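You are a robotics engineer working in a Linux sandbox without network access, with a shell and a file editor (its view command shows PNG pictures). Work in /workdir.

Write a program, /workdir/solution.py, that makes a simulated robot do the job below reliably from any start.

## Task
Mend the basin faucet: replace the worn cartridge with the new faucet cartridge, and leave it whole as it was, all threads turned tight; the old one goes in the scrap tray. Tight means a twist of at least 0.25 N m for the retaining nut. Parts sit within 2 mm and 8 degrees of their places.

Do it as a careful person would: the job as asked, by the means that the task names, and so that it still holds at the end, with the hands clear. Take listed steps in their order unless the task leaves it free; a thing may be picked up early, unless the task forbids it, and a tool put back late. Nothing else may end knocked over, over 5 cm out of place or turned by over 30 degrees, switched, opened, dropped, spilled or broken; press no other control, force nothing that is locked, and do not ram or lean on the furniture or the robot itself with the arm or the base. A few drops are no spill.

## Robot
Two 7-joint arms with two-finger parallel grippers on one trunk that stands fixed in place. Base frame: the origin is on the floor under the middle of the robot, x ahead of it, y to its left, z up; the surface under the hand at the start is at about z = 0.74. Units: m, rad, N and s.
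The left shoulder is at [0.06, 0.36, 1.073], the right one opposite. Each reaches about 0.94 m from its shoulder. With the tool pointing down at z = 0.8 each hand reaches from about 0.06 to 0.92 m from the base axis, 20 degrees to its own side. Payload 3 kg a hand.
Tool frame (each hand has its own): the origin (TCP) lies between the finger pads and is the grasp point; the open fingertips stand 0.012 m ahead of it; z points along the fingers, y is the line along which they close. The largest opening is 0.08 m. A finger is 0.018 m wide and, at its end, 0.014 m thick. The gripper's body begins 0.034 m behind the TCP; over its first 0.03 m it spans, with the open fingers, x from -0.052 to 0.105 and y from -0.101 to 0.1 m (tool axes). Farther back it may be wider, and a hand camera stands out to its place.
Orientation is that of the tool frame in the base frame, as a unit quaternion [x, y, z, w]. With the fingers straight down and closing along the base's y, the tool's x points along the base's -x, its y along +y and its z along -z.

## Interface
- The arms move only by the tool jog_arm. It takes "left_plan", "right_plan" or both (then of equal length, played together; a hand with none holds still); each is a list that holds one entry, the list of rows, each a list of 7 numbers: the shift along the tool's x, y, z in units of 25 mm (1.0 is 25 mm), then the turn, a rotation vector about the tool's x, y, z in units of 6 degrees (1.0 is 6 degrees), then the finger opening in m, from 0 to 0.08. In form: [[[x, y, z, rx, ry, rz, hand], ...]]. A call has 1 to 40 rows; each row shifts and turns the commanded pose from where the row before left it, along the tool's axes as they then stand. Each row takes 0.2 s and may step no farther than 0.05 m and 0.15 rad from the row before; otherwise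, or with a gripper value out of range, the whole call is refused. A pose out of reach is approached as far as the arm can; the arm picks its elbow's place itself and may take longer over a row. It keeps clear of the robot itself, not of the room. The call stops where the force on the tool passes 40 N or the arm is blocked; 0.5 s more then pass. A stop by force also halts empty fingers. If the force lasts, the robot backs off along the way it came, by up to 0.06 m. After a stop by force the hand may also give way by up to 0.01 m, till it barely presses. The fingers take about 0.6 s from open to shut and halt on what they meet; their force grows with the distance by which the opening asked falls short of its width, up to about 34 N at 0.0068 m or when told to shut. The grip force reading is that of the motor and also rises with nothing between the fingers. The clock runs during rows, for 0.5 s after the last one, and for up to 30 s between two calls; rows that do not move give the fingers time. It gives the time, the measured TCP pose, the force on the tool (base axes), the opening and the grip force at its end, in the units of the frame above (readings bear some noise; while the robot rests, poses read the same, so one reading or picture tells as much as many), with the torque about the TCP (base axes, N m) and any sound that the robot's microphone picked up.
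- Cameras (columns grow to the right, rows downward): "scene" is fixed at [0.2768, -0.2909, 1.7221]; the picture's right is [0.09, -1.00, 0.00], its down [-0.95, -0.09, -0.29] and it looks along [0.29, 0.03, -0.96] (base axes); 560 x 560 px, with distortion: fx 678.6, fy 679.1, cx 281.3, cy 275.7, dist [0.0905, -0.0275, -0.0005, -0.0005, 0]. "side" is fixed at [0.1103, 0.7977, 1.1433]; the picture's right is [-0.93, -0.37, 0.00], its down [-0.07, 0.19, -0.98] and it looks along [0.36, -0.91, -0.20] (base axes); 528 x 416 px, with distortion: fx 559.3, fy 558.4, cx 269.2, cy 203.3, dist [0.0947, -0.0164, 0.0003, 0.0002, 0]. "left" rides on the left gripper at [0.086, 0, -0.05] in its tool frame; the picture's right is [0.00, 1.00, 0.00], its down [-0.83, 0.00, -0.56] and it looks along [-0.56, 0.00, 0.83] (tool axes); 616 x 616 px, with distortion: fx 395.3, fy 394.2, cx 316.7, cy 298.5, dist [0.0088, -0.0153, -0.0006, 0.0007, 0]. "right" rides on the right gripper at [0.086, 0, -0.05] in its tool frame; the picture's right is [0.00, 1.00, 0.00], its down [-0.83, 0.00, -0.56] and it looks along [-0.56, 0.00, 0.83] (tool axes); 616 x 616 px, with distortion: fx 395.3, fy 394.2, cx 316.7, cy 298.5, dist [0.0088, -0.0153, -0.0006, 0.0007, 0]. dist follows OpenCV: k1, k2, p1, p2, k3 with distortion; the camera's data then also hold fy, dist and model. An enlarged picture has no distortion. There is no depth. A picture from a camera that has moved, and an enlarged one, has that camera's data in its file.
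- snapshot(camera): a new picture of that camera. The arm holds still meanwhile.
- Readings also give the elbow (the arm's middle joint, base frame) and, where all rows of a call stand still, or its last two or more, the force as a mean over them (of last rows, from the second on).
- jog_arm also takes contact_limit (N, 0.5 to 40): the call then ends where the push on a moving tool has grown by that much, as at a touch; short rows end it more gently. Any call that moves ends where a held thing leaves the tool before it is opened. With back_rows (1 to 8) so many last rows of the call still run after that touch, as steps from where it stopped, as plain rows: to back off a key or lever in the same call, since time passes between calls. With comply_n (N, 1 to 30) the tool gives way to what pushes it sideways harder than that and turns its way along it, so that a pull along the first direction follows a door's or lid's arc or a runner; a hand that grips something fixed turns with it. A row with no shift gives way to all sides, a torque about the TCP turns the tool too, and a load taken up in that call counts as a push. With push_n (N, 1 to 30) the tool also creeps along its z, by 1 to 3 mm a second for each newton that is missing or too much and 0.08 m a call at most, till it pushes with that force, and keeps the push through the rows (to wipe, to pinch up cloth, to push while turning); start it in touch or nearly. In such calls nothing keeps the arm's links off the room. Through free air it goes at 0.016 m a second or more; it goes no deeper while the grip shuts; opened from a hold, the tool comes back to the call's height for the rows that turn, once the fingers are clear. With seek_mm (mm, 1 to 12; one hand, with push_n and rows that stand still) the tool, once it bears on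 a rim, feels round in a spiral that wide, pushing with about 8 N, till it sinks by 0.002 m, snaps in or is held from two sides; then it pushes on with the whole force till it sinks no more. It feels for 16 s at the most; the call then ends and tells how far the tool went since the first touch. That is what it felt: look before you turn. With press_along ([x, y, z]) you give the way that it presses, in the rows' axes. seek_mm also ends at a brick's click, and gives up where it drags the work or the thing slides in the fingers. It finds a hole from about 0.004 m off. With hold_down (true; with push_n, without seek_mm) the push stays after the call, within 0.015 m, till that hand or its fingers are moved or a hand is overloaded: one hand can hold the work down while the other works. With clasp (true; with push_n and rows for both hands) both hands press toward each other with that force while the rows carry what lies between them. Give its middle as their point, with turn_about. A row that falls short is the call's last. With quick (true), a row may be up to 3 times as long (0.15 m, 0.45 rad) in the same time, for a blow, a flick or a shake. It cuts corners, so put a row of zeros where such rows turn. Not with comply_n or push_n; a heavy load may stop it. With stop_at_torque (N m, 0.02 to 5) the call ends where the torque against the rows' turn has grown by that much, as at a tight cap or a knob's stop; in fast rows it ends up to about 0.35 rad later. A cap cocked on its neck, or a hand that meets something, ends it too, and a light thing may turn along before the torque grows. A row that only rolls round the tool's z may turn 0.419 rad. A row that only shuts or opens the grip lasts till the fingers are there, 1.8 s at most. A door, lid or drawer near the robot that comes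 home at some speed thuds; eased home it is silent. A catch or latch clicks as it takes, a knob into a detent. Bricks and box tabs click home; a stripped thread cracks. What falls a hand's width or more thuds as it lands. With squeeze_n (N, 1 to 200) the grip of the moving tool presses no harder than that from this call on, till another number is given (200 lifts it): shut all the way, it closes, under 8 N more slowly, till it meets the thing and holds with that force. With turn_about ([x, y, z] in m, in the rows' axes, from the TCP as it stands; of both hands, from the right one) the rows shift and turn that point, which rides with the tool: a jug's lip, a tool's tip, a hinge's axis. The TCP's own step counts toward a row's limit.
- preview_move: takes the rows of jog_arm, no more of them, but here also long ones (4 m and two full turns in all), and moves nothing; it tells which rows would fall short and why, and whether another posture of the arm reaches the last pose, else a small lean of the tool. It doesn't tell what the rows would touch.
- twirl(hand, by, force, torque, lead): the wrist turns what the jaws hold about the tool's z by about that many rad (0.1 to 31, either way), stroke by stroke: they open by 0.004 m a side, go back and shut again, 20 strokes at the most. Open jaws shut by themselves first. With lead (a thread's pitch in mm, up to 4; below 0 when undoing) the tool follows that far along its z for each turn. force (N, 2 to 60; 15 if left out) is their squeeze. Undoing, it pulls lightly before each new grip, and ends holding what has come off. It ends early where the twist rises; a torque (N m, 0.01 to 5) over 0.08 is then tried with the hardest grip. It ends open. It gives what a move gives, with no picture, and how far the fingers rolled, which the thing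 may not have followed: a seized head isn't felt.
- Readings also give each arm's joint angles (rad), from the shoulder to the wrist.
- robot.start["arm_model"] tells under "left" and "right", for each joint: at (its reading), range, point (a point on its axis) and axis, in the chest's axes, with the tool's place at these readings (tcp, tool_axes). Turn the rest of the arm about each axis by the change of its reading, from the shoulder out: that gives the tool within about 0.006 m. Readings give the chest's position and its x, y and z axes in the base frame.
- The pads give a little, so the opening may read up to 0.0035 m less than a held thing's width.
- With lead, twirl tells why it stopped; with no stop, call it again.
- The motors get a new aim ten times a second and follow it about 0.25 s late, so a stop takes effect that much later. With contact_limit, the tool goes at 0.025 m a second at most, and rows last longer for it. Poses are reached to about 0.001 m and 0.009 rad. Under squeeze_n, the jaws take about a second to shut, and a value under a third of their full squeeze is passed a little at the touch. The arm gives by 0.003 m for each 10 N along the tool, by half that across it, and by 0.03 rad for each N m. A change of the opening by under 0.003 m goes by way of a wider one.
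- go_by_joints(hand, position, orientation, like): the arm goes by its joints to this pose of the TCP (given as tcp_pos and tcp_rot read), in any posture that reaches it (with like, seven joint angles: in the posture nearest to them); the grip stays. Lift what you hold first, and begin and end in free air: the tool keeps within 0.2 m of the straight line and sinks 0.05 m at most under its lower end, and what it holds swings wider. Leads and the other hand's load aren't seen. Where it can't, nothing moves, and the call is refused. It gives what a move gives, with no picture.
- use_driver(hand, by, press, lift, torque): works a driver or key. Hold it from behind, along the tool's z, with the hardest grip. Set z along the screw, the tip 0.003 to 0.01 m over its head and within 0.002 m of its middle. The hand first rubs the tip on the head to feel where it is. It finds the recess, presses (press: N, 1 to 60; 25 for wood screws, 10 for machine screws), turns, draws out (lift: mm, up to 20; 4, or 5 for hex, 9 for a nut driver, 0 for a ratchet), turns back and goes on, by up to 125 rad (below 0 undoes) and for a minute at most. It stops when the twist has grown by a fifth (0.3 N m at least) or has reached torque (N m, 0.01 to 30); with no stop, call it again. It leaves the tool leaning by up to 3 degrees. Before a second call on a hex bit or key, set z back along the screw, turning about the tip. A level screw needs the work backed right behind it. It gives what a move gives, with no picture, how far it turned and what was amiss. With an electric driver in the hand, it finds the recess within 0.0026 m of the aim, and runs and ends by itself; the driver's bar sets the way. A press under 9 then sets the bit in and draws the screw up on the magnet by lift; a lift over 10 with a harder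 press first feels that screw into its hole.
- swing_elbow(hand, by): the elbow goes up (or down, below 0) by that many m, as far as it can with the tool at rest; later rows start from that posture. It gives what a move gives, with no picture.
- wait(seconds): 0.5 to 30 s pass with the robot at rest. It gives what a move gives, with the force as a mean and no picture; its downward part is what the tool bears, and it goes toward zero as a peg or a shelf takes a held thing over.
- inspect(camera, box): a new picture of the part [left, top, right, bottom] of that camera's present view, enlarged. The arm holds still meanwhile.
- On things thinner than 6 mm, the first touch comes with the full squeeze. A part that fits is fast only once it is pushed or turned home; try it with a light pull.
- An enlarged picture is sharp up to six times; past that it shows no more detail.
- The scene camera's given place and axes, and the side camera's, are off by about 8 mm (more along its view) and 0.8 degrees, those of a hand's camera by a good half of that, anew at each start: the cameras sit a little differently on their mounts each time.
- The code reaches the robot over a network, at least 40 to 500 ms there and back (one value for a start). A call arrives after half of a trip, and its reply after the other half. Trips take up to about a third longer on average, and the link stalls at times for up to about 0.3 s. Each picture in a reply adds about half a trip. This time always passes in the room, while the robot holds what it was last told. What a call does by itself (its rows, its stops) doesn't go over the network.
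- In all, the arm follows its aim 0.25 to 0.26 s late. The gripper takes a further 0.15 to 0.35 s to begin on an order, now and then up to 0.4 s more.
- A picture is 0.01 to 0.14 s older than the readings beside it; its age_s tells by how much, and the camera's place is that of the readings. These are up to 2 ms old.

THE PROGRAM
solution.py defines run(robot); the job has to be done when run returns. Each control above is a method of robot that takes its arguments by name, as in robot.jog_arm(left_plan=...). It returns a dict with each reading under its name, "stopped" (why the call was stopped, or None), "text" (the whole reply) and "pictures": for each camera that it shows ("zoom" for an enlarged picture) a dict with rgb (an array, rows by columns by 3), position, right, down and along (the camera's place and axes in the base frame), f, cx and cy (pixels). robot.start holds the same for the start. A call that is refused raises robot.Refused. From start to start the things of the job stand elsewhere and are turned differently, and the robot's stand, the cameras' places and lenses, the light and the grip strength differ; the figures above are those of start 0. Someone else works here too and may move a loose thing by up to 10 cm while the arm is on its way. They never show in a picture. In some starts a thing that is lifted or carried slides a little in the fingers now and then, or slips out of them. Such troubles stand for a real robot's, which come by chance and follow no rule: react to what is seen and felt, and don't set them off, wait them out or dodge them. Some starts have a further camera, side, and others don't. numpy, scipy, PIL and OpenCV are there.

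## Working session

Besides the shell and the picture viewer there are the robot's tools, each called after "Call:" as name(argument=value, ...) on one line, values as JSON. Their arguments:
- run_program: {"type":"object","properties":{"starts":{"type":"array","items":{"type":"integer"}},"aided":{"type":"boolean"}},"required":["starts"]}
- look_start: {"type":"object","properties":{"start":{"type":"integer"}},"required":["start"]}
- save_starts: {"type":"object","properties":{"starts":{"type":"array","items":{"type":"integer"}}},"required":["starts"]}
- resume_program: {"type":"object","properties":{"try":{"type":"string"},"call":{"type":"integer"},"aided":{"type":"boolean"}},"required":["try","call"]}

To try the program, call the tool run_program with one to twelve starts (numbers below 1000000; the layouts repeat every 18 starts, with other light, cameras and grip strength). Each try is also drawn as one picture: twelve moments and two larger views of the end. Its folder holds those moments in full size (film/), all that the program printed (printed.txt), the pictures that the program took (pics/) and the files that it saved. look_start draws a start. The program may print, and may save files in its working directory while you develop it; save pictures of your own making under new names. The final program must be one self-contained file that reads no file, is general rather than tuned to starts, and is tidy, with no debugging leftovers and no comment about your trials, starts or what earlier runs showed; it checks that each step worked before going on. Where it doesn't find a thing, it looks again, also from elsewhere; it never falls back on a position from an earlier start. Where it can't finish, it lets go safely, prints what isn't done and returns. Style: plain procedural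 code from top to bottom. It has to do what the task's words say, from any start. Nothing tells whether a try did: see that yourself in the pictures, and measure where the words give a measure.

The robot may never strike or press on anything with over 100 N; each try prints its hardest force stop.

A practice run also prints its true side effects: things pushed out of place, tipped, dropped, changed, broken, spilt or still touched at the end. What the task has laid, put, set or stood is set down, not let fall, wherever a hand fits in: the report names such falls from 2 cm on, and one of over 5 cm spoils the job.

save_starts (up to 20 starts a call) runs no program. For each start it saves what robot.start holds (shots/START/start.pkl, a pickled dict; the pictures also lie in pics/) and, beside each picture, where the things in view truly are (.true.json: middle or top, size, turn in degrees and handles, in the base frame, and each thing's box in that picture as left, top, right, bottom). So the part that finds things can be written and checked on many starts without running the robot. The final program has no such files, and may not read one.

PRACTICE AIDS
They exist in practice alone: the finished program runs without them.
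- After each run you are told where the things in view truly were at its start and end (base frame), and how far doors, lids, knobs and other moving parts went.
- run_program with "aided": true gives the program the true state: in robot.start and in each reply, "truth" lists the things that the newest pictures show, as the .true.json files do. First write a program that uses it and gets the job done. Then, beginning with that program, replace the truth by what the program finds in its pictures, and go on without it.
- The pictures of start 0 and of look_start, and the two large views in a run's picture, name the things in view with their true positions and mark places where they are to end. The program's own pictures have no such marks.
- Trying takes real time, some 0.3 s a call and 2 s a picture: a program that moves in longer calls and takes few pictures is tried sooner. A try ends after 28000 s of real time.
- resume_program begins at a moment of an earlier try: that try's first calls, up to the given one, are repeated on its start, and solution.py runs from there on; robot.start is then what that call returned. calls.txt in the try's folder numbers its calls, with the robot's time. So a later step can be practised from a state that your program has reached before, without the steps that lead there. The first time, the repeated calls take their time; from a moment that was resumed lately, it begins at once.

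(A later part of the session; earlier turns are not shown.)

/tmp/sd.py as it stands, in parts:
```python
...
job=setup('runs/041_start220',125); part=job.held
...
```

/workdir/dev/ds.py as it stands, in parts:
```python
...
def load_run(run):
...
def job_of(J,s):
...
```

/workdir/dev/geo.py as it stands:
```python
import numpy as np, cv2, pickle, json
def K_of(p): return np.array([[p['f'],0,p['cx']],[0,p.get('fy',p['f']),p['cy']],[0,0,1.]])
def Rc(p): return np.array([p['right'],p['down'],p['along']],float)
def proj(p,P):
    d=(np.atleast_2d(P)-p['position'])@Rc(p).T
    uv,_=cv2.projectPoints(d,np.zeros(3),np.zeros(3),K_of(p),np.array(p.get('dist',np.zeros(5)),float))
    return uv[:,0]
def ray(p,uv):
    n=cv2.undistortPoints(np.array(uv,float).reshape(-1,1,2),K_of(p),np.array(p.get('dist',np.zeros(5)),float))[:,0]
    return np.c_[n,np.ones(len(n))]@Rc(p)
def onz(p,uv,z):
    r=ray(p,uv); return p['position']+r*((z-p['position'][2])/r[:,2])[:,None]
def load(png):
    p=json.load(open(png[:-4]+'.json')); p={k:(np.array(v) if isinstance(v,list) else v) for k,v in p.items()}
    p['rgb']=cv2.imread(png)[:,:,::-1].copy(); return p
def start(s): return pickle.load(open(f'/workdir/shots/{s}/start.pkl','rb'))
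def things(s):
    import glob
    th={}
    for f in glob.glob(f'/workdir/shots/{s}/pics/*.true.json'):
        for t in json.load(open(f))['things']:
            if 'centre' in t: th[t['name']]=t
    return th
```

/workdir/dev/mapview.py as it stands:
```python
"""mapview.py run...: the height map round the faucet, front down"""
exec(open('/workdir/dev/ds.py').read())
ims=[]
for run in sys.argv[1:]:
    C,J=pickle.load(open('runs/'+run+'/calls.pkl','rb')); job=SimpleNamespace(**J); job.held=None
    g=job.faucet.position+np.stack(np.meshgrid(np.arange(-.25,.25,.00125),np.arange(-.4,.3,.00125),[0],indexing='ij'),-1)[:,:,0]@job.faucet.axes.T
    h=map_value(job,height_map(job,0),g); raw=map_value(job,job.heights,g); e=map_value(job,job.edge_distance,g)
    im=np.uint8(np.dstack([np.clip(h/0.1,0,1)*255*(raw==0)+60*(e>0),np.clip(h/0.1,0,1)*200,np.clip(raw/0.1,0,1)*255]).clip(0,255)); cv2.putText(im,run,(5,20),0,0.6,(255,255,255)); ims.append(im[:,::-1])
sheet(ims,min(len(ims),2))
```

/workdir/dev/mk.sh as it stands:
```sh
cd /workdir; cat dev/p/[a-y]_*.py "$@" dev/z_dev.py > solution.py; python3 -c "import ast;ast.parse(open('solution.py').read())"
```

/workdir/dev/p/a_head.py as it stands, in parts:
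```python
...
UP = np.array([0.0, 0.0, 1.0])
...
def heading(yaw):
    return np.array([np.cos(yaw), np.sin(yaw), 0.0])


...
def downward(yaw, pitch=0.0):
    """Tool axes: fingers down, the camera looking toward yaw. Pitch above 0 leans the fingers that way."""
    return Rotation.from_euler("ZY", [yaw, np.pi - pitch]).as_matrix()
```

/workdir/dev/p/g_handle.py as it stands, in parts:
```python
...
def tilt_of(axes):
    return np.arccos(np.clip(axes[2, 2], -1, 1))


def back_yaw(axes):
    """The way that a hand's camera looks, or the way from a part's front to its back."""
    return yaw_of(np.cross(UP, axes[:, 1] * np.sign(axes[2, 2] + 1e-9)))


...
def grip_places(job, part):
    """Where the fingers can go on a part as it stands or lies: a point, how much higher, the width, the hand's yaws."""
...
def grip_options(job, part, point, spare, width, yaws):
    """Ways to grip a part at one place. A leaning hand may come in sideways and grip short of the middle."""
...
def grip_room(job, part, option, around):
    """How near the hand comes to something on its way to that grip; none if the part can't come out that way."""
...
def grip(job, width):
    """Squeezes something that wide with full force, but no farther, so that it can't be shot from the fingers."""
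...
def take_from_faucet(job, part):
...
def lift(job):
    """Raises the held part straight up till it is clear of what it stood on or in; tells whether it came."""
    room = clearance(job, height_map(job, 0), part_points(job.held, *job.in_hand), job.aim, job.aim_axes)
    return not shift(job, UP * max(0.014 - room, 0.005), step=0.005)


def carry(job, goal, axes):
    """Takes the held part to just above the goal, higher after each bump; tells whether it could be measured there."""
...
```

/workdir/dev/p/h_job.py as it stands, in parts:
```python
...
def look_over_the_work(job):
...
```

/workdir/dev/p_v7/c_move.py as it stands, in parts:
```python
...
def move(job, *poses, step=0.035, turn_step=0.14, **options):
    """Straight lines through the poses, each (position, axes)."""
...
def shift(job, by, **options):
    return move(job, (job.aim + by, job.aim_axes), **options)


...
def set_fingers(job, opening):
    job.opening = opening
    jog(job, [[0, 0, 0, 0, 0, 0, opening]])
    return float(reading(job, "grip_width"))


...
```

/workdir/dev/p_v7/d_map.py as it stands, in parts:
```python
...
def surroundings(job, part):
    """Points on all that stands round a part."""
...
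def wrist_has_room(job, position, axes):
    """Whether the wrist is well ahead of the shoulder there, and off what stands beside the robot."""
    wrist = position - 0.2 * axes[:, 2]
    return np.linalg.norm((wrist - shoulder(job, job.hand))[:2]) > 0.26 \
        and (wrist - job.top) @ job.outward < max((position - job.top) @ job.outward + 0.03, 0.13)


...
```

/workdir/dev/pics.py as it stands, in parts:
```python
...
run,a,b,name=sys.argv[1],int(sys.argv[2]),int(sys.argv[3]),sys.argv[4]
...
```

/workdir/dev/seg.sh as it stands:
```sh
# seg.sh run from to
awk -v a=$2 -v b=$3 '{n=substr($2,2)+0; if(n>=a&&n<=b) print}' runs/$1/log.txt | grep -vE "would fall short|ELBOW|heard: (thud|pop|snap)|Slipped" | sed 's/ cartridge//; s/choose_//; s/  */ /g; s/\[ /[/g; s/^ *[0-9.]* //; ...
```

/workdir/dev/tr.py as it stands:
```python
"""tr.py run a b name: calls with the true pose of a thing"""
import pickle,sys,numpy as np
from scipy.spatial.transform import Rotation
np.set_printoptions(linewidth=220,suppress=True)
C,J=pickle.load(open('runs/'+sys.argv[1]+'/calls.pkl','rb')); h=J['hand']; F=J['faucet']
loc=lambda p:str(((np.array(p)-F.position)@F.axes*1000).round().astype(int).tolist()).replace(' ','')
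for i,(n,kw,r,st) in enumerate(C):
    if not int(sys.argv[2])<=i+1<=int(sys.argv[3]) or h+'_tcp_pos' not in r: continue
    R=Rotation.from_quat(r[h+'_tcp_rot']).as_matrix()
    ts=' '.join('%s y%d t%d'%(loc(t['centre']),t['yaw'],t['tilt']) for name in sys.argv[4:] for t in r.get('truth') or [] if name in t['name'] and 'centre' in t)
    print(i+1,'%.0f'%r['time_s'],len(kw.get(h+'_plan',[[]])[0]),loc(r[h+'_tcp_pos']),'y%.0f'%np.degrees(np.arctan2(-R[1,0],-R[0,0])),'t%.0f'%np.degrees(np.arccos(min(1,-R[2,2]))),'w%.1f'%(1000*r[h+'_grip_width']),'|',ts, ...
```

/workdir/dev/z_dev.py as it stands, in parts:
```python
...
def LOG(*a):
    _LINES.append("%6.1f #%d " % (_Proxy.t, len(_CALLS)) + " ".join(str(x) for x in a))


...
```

```bash
cd /workdir && cat dev/base.py; cat > dev/t_opt.py <<'EOF'
"""t_opt.py RUN call part: grip options at that moment"""
exec(open('/workdir/dev/ds.py').read())
run,call,name=sys.argv[1],int(sys.argv[2]),sys.argv[3]
S,J=load_run('runs/'+run); s=[x for x in S if x.i>=call][0]; job=job_of(J,s); part=[p for p in job.parts if name in p.name][0]
job.failed_grips=[]; job.robot.start=pickle.load(open('shots/300/start.pkl','rb'))
print('at',s.i,((part.position-job.faucet.position)@job.faucet.axes*1000).round(),np.degrees(tilt_of(part.axes)))
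around=surroundings(job,part); others=KDTree(around)
for k,place in enumerate(grip_places(job,part)):
    res=[]
    for o in grip_options(job,part,*place):
        room=grip_room(job,part,o,around)
        res.append((o.cost+400*(0.004-room)+(9 if room<=0.0005 else 0),o.cost,room,np.degrees(back_yaw(o.axes)),np.degrees(np.arcsin(o.axes[:,2]@heading(back_yaw(o.axes)))),o.way.any(),o.point[2]-job.table,wrist_has_room(job,o.point+o.way,o.axes)))
    res.sort(); print('place',k,len(res))
    for r in res[:4]: print('  total %.2f cost %.2f room %.4f yaw %.0f pitch %.0f way %d z %.4f wrist %d'%r)
EOF
python dev/t_opt.py 053_start284 58 lever; for r in 047_start225 047_start231 047_start234 049_start251 053_start289; do echo $r; grep -E -B3 -A1 "find lever at .* t(1[5-9]|2[0-9]) " runs/$r/log.txt | sed 's/  */ /g' | cut -c1-120 | head -5; done
```

```text
import sys,pickle,glob,json; sys.path.insert(0,'/workdir/dev')
import geo
for f_ in sorted(glob.glob('/workdir/dev/p/[a-y]_*.py')): exec(compile(open(f_).read(),f_,'exec'))
np.set_printoptions(linewidth=200,suppress=True)
def V(png,mount=None):
    v=as_view(geo.load(png)); return v if mount is None else corrected(v,mount)
def circ(c,r,n=90,R=np.eye(3)):
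    a=np.linspace(0,2*np.pi,n); return c+(np.c_[np.cos(a),np.sin(a),0*a]*r)@R.T
def draw(im,v,P,col=(0,255,255),k=1):
    cv2.polylines(im,[np.round((project(v,P)*k+(k-1)/2)*16).astype(np.int32)],False,col,1,cv2.LINE_AA,4)
at 60 [71. 90.  7.] 21.376943293476778
place 0 636
  total 0.20 cost 0.20 room 0.0040 yaw 45 pitch 23 way 0 z 0.0149 wrist 0
  total 0.22 cost 0.22 room 0.0040 yaw 45 pitch 17 way 0 z 0.0145 wrist 0
  total 0.25 cost 0.25 room 0.0040 yaw 45 pitch 23 way 0 z 0.0194 wrist 0
  total 0.27 cost 0.27 room 0.0040 yaw 45 pitch 17 way 0 z 0.0189 wrist 0
place 1 636
  total 1.26 cost 1.26 room 0.0040 yaw 70 pitch 0 way 0 z 0.0145 wrist 1
  total 1.27 cost 1.27 room 0.0040 yaw 70 pitch 0 way 0 z 0.0155 wrist 1
  total 1.28 cost 1.28 room 0.0040 yaw 70 pitch -6 way 0 z 0.0145 wrist 1
  total 1.28 cost 1.28 room 0.0040 yaw 70 pitch 0 way 0 z 0.0165 wrist 1
place 2 144
  total 12.12 cost 1.52 room 0.0000 yaw 70 pitch -40 way 0 z 0.0153 wrist 1
  total 12.12 cost 1.52 room 0.0000 yaw 70 pitch -40 way 0 z 0.0155 wrist 1
  total 12.12 cost 1.52 room 0.0000 yaw 70 pitch -40 way 0 z 0.0158 wrist 1
  total 12.13 cost 1.65 room 0.0003 yaw -110 pitch -40 way 0 z 0.0158 wrist 0
047_start225
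 197.0 #91 choose_set_down [0.071 0.097 0.012] yaw 88 pitch 0
 221.0 #95 measure_held True lever at [71.1 96. 24.1] y72 t1 ERR [-0.2 1. -0.4] y0.2 truetilt 1 inhand [-0.4 -0.1 5.9]
 226.3 #97 REL table 15 0.0399 0.7547 [ 3.9 -0.6 13. ] 1 21 None
 248.4 #109 find lever at [69.9 96.7 6.2] y73 t21 ERR [ 0.5 4.2 10.7] y0.1 truetilt 21
 248.4 #110 choose_grip yaw 94 pitch 0 way 0 cost 1.06
047_start231
 602.0 #318 choose_set_down [0.072 0.088 0.012] yaw 76 pitch 0
 629.3 #322 measure_held True lever at [71.1 87.6 25.3] y61 t1 ERR [ 0.5 0.2 -0.2] y-0.4 truetilt 1 inhand [-0.9 -0.2 5.
 633.5 #324 REL table 15 0.0401 0.7546 [ 3.6 2.2 15. ] 1 21 None
 650.2 #335 find lever at [71.8 88.6 6.2] y61 t21 ERR [ 2.7 2.2 10.7] y-0.7 truetilt 21
 650.2 #336 choose_grip yaw 63 pitch 0 way 0 cost 1.25
047_start234
1791.4 #655 choose_set_down [ 0.167 -0.073 0.022] yaw 86 pitch -29
1809.3 #657 measure_held False lever at [167.6 -68.9 32.2] y4 t33 inhand [-1.5 -0. 10.9]
1813.8 #659 REL table 15 0.0388 0.7641 [-6.6 7.2 2.1] 41 29 None
1832.7 #674 find lever at [173.8 -67.7 8.2] y32 t24 ERR [ 2.7 1.8 12.9] y-0.2 truetilt 24
1832.7 #675 choose_grip yaw 28 pitch 0 way 0 cost 1.26
049_start251
 546.7 #258 check_place True lever at [112.8 -87.3 -0.1] y-45 t0 ERR [-0.2 -0. -0.5] y-0.2 truetilt 0
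 551.4 #260 !! glide Slipped()
 551.4 #260 !! lower_into_place Slipped()
 568.0 #272 find lever at [102.2 -86.7 6.9] y-50 t21 ERR [ 1.5 -2.9 11.5] y-0.8 truetilt 21
 568.0 #274 choose_grip yaw -72 pitch 17 way 0 cost 0.23
053_start289
 534.4 #238 choose_drag at [ 0.048 -0.104 0.039] yaw -10 pitch 0 way [ 0.043 -0.042 0. ]
 571.7 #241 FORCE stopped in row 15 (left hand): the force on the tool passed its limit at 40 N (t
 573.9 #242 take_loose FAILED
 592.3 #256 find lever at [100.8 -76.1 7.1] y-108 t21 ERR [ 2.1 -3.6 11.8] y-0.7 truetilt 21
 592.3 #258 choose_grip yaw -42 pitch 17 way 0 cost 0.22
```

```bash
cd /workdir && cat > dev/x_tip.py <<'EOF'

# practice only: how the lever lands
def _lever(job):
    for t in job.robot.snapshot(camera=job.hand)["truth"]:
        if t["name"] == "faucet lever" and "centre" in t:
            return np.array(t["centre"]), np.radians(t["yaw"] + 90), t["tilt"]


def mend_faucet(job):
    look_over_the_work(job)
    part = job.lever
    job.failed_grips, job.tried_places = [], []
    take_from_faucet(job, part)
    lift(job)
    spot = job.faucet.position + job.faucet.axes @ [0.1, 0.1, 0]
    yaw = job.yaw + np.radians(20)
    rng = np.random.default_rng(int(job.robot.start["pictures"]["scene"]["rgb"].sum()))
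    carry(job, spot + 0.03 * UP, downward(yaw))
    hold, job.held = job.in_hand[0][2], None
    cases = [(h, p) for h in (0.007, 0.01, 0.014, 0.019) for p in (-0.14, -0.07, 0, 0.07, 0.14)] * 2
    cases = [(0.01, 0)] + [cases[i] for i in rng.permutation(len(cases))]
    for h, pitch in cases:
        move(job, (spot + UP * 0.045, downward(yaw, pitch)), (spot + UP * (hold + h + 0.021 * abs(pitch)), downward(yaw, pitch)), step=0.006)
        c0, y0, t0 = _lever(job)
        set_fingers(job, 0.064)
        job.robot.wait(seconds=0.5)
        c, y, t = _lever(job)
        LOG("CASE h %.0f pitch %.0f t0 %d fell %.0f tilt %d" % (h * 1000, np.degrees(pitch), t0, 1000 * (c0 - c)[2], t))
        if t > 30:
            break
        tilt = np.radians(t) if t > 5 else 0
        hub = c + heading(y) * (0.0355 if tilt else 0.031)
        move(job, (np.r_[job.aim[:2], job.table + 0.025], job.aim_axes), (np.r_[hub[:2], job.table + 0.025], downward(y, tilt)),
             (np.r_[hub[:2], job.table + (0.018 if tilt else 0.0135)], downward(y, tilt)), step=0.006)
        grip(job, 0.042)
        hold = 0.012 if tilt else 0.0135
        shift(job, 0.015 * UP, step=0.005)
EOF
sh dev/mk.sh dev/x_tip.py
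```

```text
(no output)
```

Call:
run_program(starts=[284,272,273], aided=true)

```text
start 284: the program ran to its end; ended at 97 s after 44 calls; force stops 0; side effects: none; picture: runs/054_start284/film.png
truly, at the start (base frame, m): faucet cartridge middle [0.434, -0.18, 0.773], turned -111.0 degrees; retaining nut middle [0.54, -0.32, 0.839], turned -90.0 degrees; faucet lever middle [0.509, -0.32, 0.88], turned -90.0 degrees; worn cartridge middle [0.538, -0.32, 0.843], turned -90.0 degrees; scrap tray top [0.575, -0.13, 0.744], turned -87.0 degrees; number zero tile middle [0.425, 0.017, 0.789], turned -90.0 degrees; number three tile middle [0.425, 0.058, 0.789], turned -90.0 degrees; number nine tile middle [0.425, 0.099, 0.789], turned -90.0 degrees; number one tile middle [0.425, 0.14, 0.789], turned -90.0 degrees; number six tile middle [0.425, 0.181, 0.789], turned -90.0 degrees; scrap tray middle [0.575, -0.13, 0.757], turned -87.0 degrees; tile holder middle [0.425, 0.14, 0.754], turned -90.0 degrees; number zero tile middle [0.425, 0.222, 0.789], turned -90.0 degrees; oak number board middle [0.55, 0.14, 0.757], turned -90.0 degrees; leaflet middle [0.769, -0.346, 0.873], turned -88.0 degrees
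truly, at the end (base frame, m): faucet cartridge middle [0.434, -0.18, 0.773], turned -111.0 degrees; retaining nut middle [0.54, -0.32, 0.839], turned -90.0 degrees; faucet lever middle [0.432, -0.397, 0.756], turned -78.0 degrees; worn cartridge middle [0.538, -0.32, 0.843], turned -90.0 degrees; scrap tray top [0.575, -0.13, 0.744], turned -87.0 degrees; leaflet middle [0.769, -0.346, 0.873], turned -88.0 degrees; scrap tray middle [0.575, -0.13, 0.757], turned -87.0 degrees; number nine tile middle [0.425, 0.099, 0.789], turned -90.0 degrees; number one tile middle [0.425, 0.14, 0.789], turned -90.0 degrees; number three tile middle [0.425, 0.058, 0.789], turned -90.0 degrees; number six tile middle [0.425, 0.181, 0.789], turned -90.0 degrees; number zero tile middle [0.425, 0.017, 0.789], turned -90.0 degrees; number zero tile middle [0.425, 0.222, 0.789], turned -90.0 degrees; number eight tile middle [0.425, 0.263, 0.789], turned -90.0 degrees; tile holder middle [0.425, 0.14, 0.754], turned -90.0 degrees
Stopped: Slipped()
Not done: take the lever off; take the nut off; put the worn cartridge in the scrap tray; put the new cartridge in; screw the nut tight; press the lever on

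start 272: the program ran to its end; ended at 459 s after 411 calls; force stops 82, the hardest at 54 N; side effects: none; picture: runs/054_start272/film.png
truly, at the start (base frame, m): faucet cartridge middle [0.463, -0.182, 0.773], turned -138.0 degrees; retaining nut middle [0.64, -0.32, 0.839], turned -90.0 degrees; faucet lever middle [0.609, -0.32, 0.88], turned -90.0 degrees; worn cartridge middle [0.638, -0.32, 0.843], turned -90.0 degrees; scrap tray top [0.675, -0.13, 0.744], turned -87.0 degrees; number zero tile middle [0.525, 0.017, 0.789], turned -90.0 degrees; number three tile middle [0.525, 0.058, 0.789], turned -90.0 degrees; number nine tile middle [0.525, 0.099, 0.789], turned -90.0 degrees; number one tile middle [0.525, 0.14, 0.789], turned -90.0 degrees; number six tile middle [0.525, 0.181, 0.789], turned -90.0 degrees; tile holder middle [0.525, 0.14, 0.754], turned -90.0 degrees; number zero tile middle [0.525, 0.222, 0.789], turned -90.0 degrees; oak number board middle [0.65, 0.14, 0.757], turned -90.0 degrees; number eight tile middle [0.525, 0.263, 0.789], turned -90.0 degrees; scrap tray middle [0.675, -0.13, 0.757], turned -87.0 degrees; leaflet middle [0.876, -0.365, 0.873], turned -92.0 degrees
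truly, at the end (base frame, m): faucet cartridge middle [0.463, -0.182, 0.773], turned -138.0 degrees; retaining nut middle [0.64, -0.32, 0.839], turned -90.0 degrees; faucet lever middle [0.5, -0.439, 0.756], turned -66.0 degrees; worn cartridge middle [0.638, -0.32, 0.843], turned -90.0 degrees; scrap tray top [0.675, -0.13, 0.744], turned -87.0 degrees; leaflet middle [0.876, -0.365, 0.873], turned -92.0 degrees; scrap tray middle [0.675, -0.13, 0.757], turned -87.0 degrees; number one tile middle [0.525, 0.14, 0.789], turned -90.0 degrees; number six tile middle [0.525, 0.181, 0.789], turned -90.0 degrees; number nine tile middle [0.525, 0.099, 0.789], turned -90.0 degrees; number zero tile middle [0.525, 0.222, 0.789], turned -90.0 degrees; number three tile middle [0.525, 0.058, 0.789], turned -90.0 degrees; number eight tile middle [0.525, 0.263, 0.789], turned -90.0 degrees; number zero tile middle [0.525, 0.017, 0.789], turned -90.0 degrees; tile holder middle [0.525, 0.14, 0.754], turned -90.0 degrees

start 273: the program ran to its end; ended at 500 s after 411 calls; force stops 82, the hardest at 53 N; side effects: none; picture: runs/054_start273/film.png
truly, at the start (base frame, m): faucet cartridge middle [0.535, -0.375, 0.773], turned -171.0 degrees; retaining nut middle [0.64, -0.32, 0.839], turned -90.0 degrees; faucet lever middle [0.609, -0.32, 0.88], turned -90.0 degrees; worn cartridge middle [0.638, -0.32, 0.843], turned -90.0 degrees; scrap tray top [0.643, -0.144, 0.744], turned 81.0 degrees; number zero tile middle [0.525, 0.017, 0.789], turned -90.0 degrees; number three tile middle [0.525, 0.058, 0.789], turned -90.0 degrees; number nine tile middle [0.525, 0.099, 0.789], turned -90.0 degrees; number one tile middle [0.525, 0.14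, 0.789], turned -90.0 degrees; number six tile middle [0.525, 0.181, 0.789], turned -90.0 degrees; tile holder middle [0.525, 0.14, 0.754], turned -90.0 degrees; number zero tile middle [0.525, 0.222, 0.789], turned -90.0 degrees; oak number board middle [0.65, 0.14, 0.757], turned -90.0 degrees; number eight tile middle [0.525, 0.263, 0.789], turned -90.0 degrees; scrap tray middle [0.643, -0.144, 0.757], turned 81.0 degrees; measuring jug middle [0.22, -0.773, 1.02], turned 180.0 degrees
truly, at the end (base frame, m): faucet cartridge middle [0.532, -0.351, 0.773], turned 179.0 degrees; retaining nut middle [0.64, -0.32, 0.839], turned -90.0 degrees; faucet lever middle [0.502, -0.425, 0.756], turned -90.0 degrees; worn cartridge middle [0.638, -0.32, 0.843], turned -90.0 degrees; scrap tray top [0.643, -0.144, 0.744], turned 81.0 degrees; scrap tray middle [0.643, -0.144, 0.757], turned 81.0 degrees; leaflet middle [0.857, -0.235, 0.873], turned -89.0 degrees; number one tile middle [0.525, 0.14, 0.789], turned -90.0 degrees; number six tile middle [0.525, 0.181, 0.789], turned -90.0 degrees; number nine tile middle [0.525, 0.099, 0.789], turned -90.0 degrees; number zero tile middle [0.525, 0.222, 0.789], turned -90.0 degrees; number three tile middle [0.525, 0.058, 0.789], turned -90.0 degrees; number eight tile middle [0.525, 0.263, 0.789], turned -90.0 degrees; number zero tile middle [0.525, 0.017, 0.789], turned -90.0 degrees
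```

```bash
cd /workdir; cat > /tmp/s.py <<'EOF'
import re,glob,sys,collections
D=collections.defaultdict(list)
for f in glob.glob('runs/%s_*/log.txt'%sys.argv[1]):
    n=0
    for l in open(f):
        m=re.search(r'CASE h (\S+) pitch (\S+) t0 (\S+) fell (\S+) tilt (\S+)',l)
        if m: D[int(m[1]),int(m[2])].append('%s/%s'%(m[3],m[5])); n+=1
    print(f,n,l[:100])
for k in sorted(D): print(k,' '.join(D[k]))
EOF
python /tmp/s.py 054; sh dev/seg.sh 053_start293 128 360 125 | grep -v FAILED
```

```text
runs/054_start272/log.txt 41  458.9 #411 END

runs/054_start273/log.txt 41  499.7 #411 END

runs/054_start284/log.txt 0   96.9 #44 END

(7, -8) 0/0 0/0 0/0 0/0
(7, -4) 0/0 0/0 0/0 0/0
(7, 0) 0/0 0/0 0/0 0/0
(7, 4) 0/0 0/0 0/0 0/0
(7, 8) 0/0 0/0 0/0 0/0
(10, -8) 0/0 0/0 0/0 0/0
(10, -4) 0/0 7/0 0/0 0/0
(10, 0) 0/0 0/0 0/0 2/0 0/0 0/0
(10, 4) 0/0 0/0 0/0 0/0
(10, 8) 0/0 0/0 0/0 0/0
(14, -8) 0/0 0/0 0/0 0/0
(14, -4) 0/0 0/0 0/0 9/0
(14, 0) 0/0 0/0 0/0 0/0
(14, 4) 0/0 0/0 0/0 0/0
(14, 8) 0/0 0/0 0/0 0/0
(19, -8) 0/0 0/0 0/0 0/0
(19, -4) 0/0 0/0 0/0 0/0
(19, 0) 0/0 0/0 0/0 0/0
(19, 4) 0/0 0/0 0/0 0/0
(19, 8) 0/0 0/0 0/0 0/0
#128 find new at [163.5 -223.4 0. ] y-44 t0 ERR [0.4 0.4 -0.2] y-1.0 T0
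#129 grip yaw -44 pitch 0 way 0 cost 0.01
#131 check_place True new at [163.7 -222.2 0. ] y-44 t0 ERR [0.2 -0.9 -0.2] y-1.0 T0
#135 check_place True new at [163.9 -222.4 0. ] y-44 t0 ERR [0. -0.6 -0.2] y-1.0 T0
#145 find new at [52.9 -49.5 17.5] y-156 t90 ERR [29.7 12.1 33.3] y-179.9 T90
#145 grip NONE
#148 drag at [0.08 -0.049 0.041] yaw -70 pitch 29 way [0.083 0.035 0. ]
#159 find new at [60.6 -32.3 17.5] y-152 t90 ERR [28.9 13.9 34.3] y179.5 T90
#160 grip yaw 117 pitch -29 way 1 cost 3.23
#163 check_place True new at [62. -31.8 17.5] y-152 t90 ERR [27.5 13.4 34.3] y179.5 T90
#174 find new at [67.2 -29.3 17.5] y-150 t90 ERR [28.3 14.9 34.3] y179.6 T90
#174 grip NONE
#176 drag at [0.082 -0.034 0.038] yaw 85 pitch -40 way [-0.011 -0.028 0. ]
#185 find new at [66.7 -29.8 17.5] y-151 t90 ERR [27.9 14.4 34.3] y179.1 T90
#185 grip NONE
#186 drag at [0.084 -0.034 0.041] yaw -87 pitch 29 way [0.09 0.001 0. ]
#196 find new at [67.7 -25.9 17.5] y-150 t90 ERR [28.8 14.5 33.3] y179.5 T90
#196 grip NONE
#198 drag at [0.079 -0.033 0.038] yaw 85 pitch -40 way [-0.011 -0.028 0. ]
#207 find new at [68.6 -26.7 17.5] y-150 t90 ERR [28. 15.3 34.3] y179.3 T90
#207 grip NONE
#208 drag at [0.093 -0.03 0.041] yaw -87 pitch 29 way [0.09 0.001 0. ]
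#217 find new at [68.3 -24.1 17.5] y-150 t90 ERR [28.2 14.7 34.3] y179.4 T90
#217 grip NONE
#218 drag at [0.081 -0.031 0.041] yaw -87 pitch 29 way [0.03 0. 0. ]
#227 find new at [76.3 -19.7 17.5] y-148 t90 ERR [27.2 16.3 34.3] y-179.9 T90
#227 grip NONE
#228 drag at [0.081 -0.031 0.041] yaw -87 pitch 29 way [0.028 -0.011 0. ]
#263 fit_freely 0.95
#263 find_perched True new at [76.9 -13.2 20.4] y-140 t93 ERR [26.5 16.8 36.2] y-174.0 T90
#263 find new at [76.9 -13.2 20.4] y-140 t93 ERR [26.5 16.8 36.2] y-174.0 T90
#263 grip NONE
#264 drag at [0.082 -0.031 0.042] yaw -87 pitch 29 way [0.083 -0.034 0. ]
#299 fit_freely 0.95
#299 find_perched True new at [78.9 -14.1 19.8] y-144 t91 ERR [26.6 16.7 36.6] y-176.9 T90
#299 find new at [78.9 -14.1 19.8] y-144 t91 ERR [26.6 16.7 36.6] y-176.9 T90
#299 grip NONE
#301 drag at [0.08 -0.031 0.04 ] yaw 85 pitch -40 way [-0.03 -0. 0. ]
#331 fit_freely 0.91
#331 find_perched True new at [67.7 -8.9 17.3] y20 t98 ERR [30.6 7.8 34.1] y3.9 T90
#331 find new at [67.7 -8.9 17.3] y20 t98 ERR [30.6 7.8 34.1] y3.9 T90
#332 grip yaw 103 pitch -34 way 1 cost 3.70
#334 check_place True new at [67.7 -8.9 17.3] y20 t98 ERR [30.6 7.8 34.1] y3.9 T90
#356 !! find GiveUp('the new was not found')
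#356 !! bring GiveUp('the new was not found')
#358 END
```

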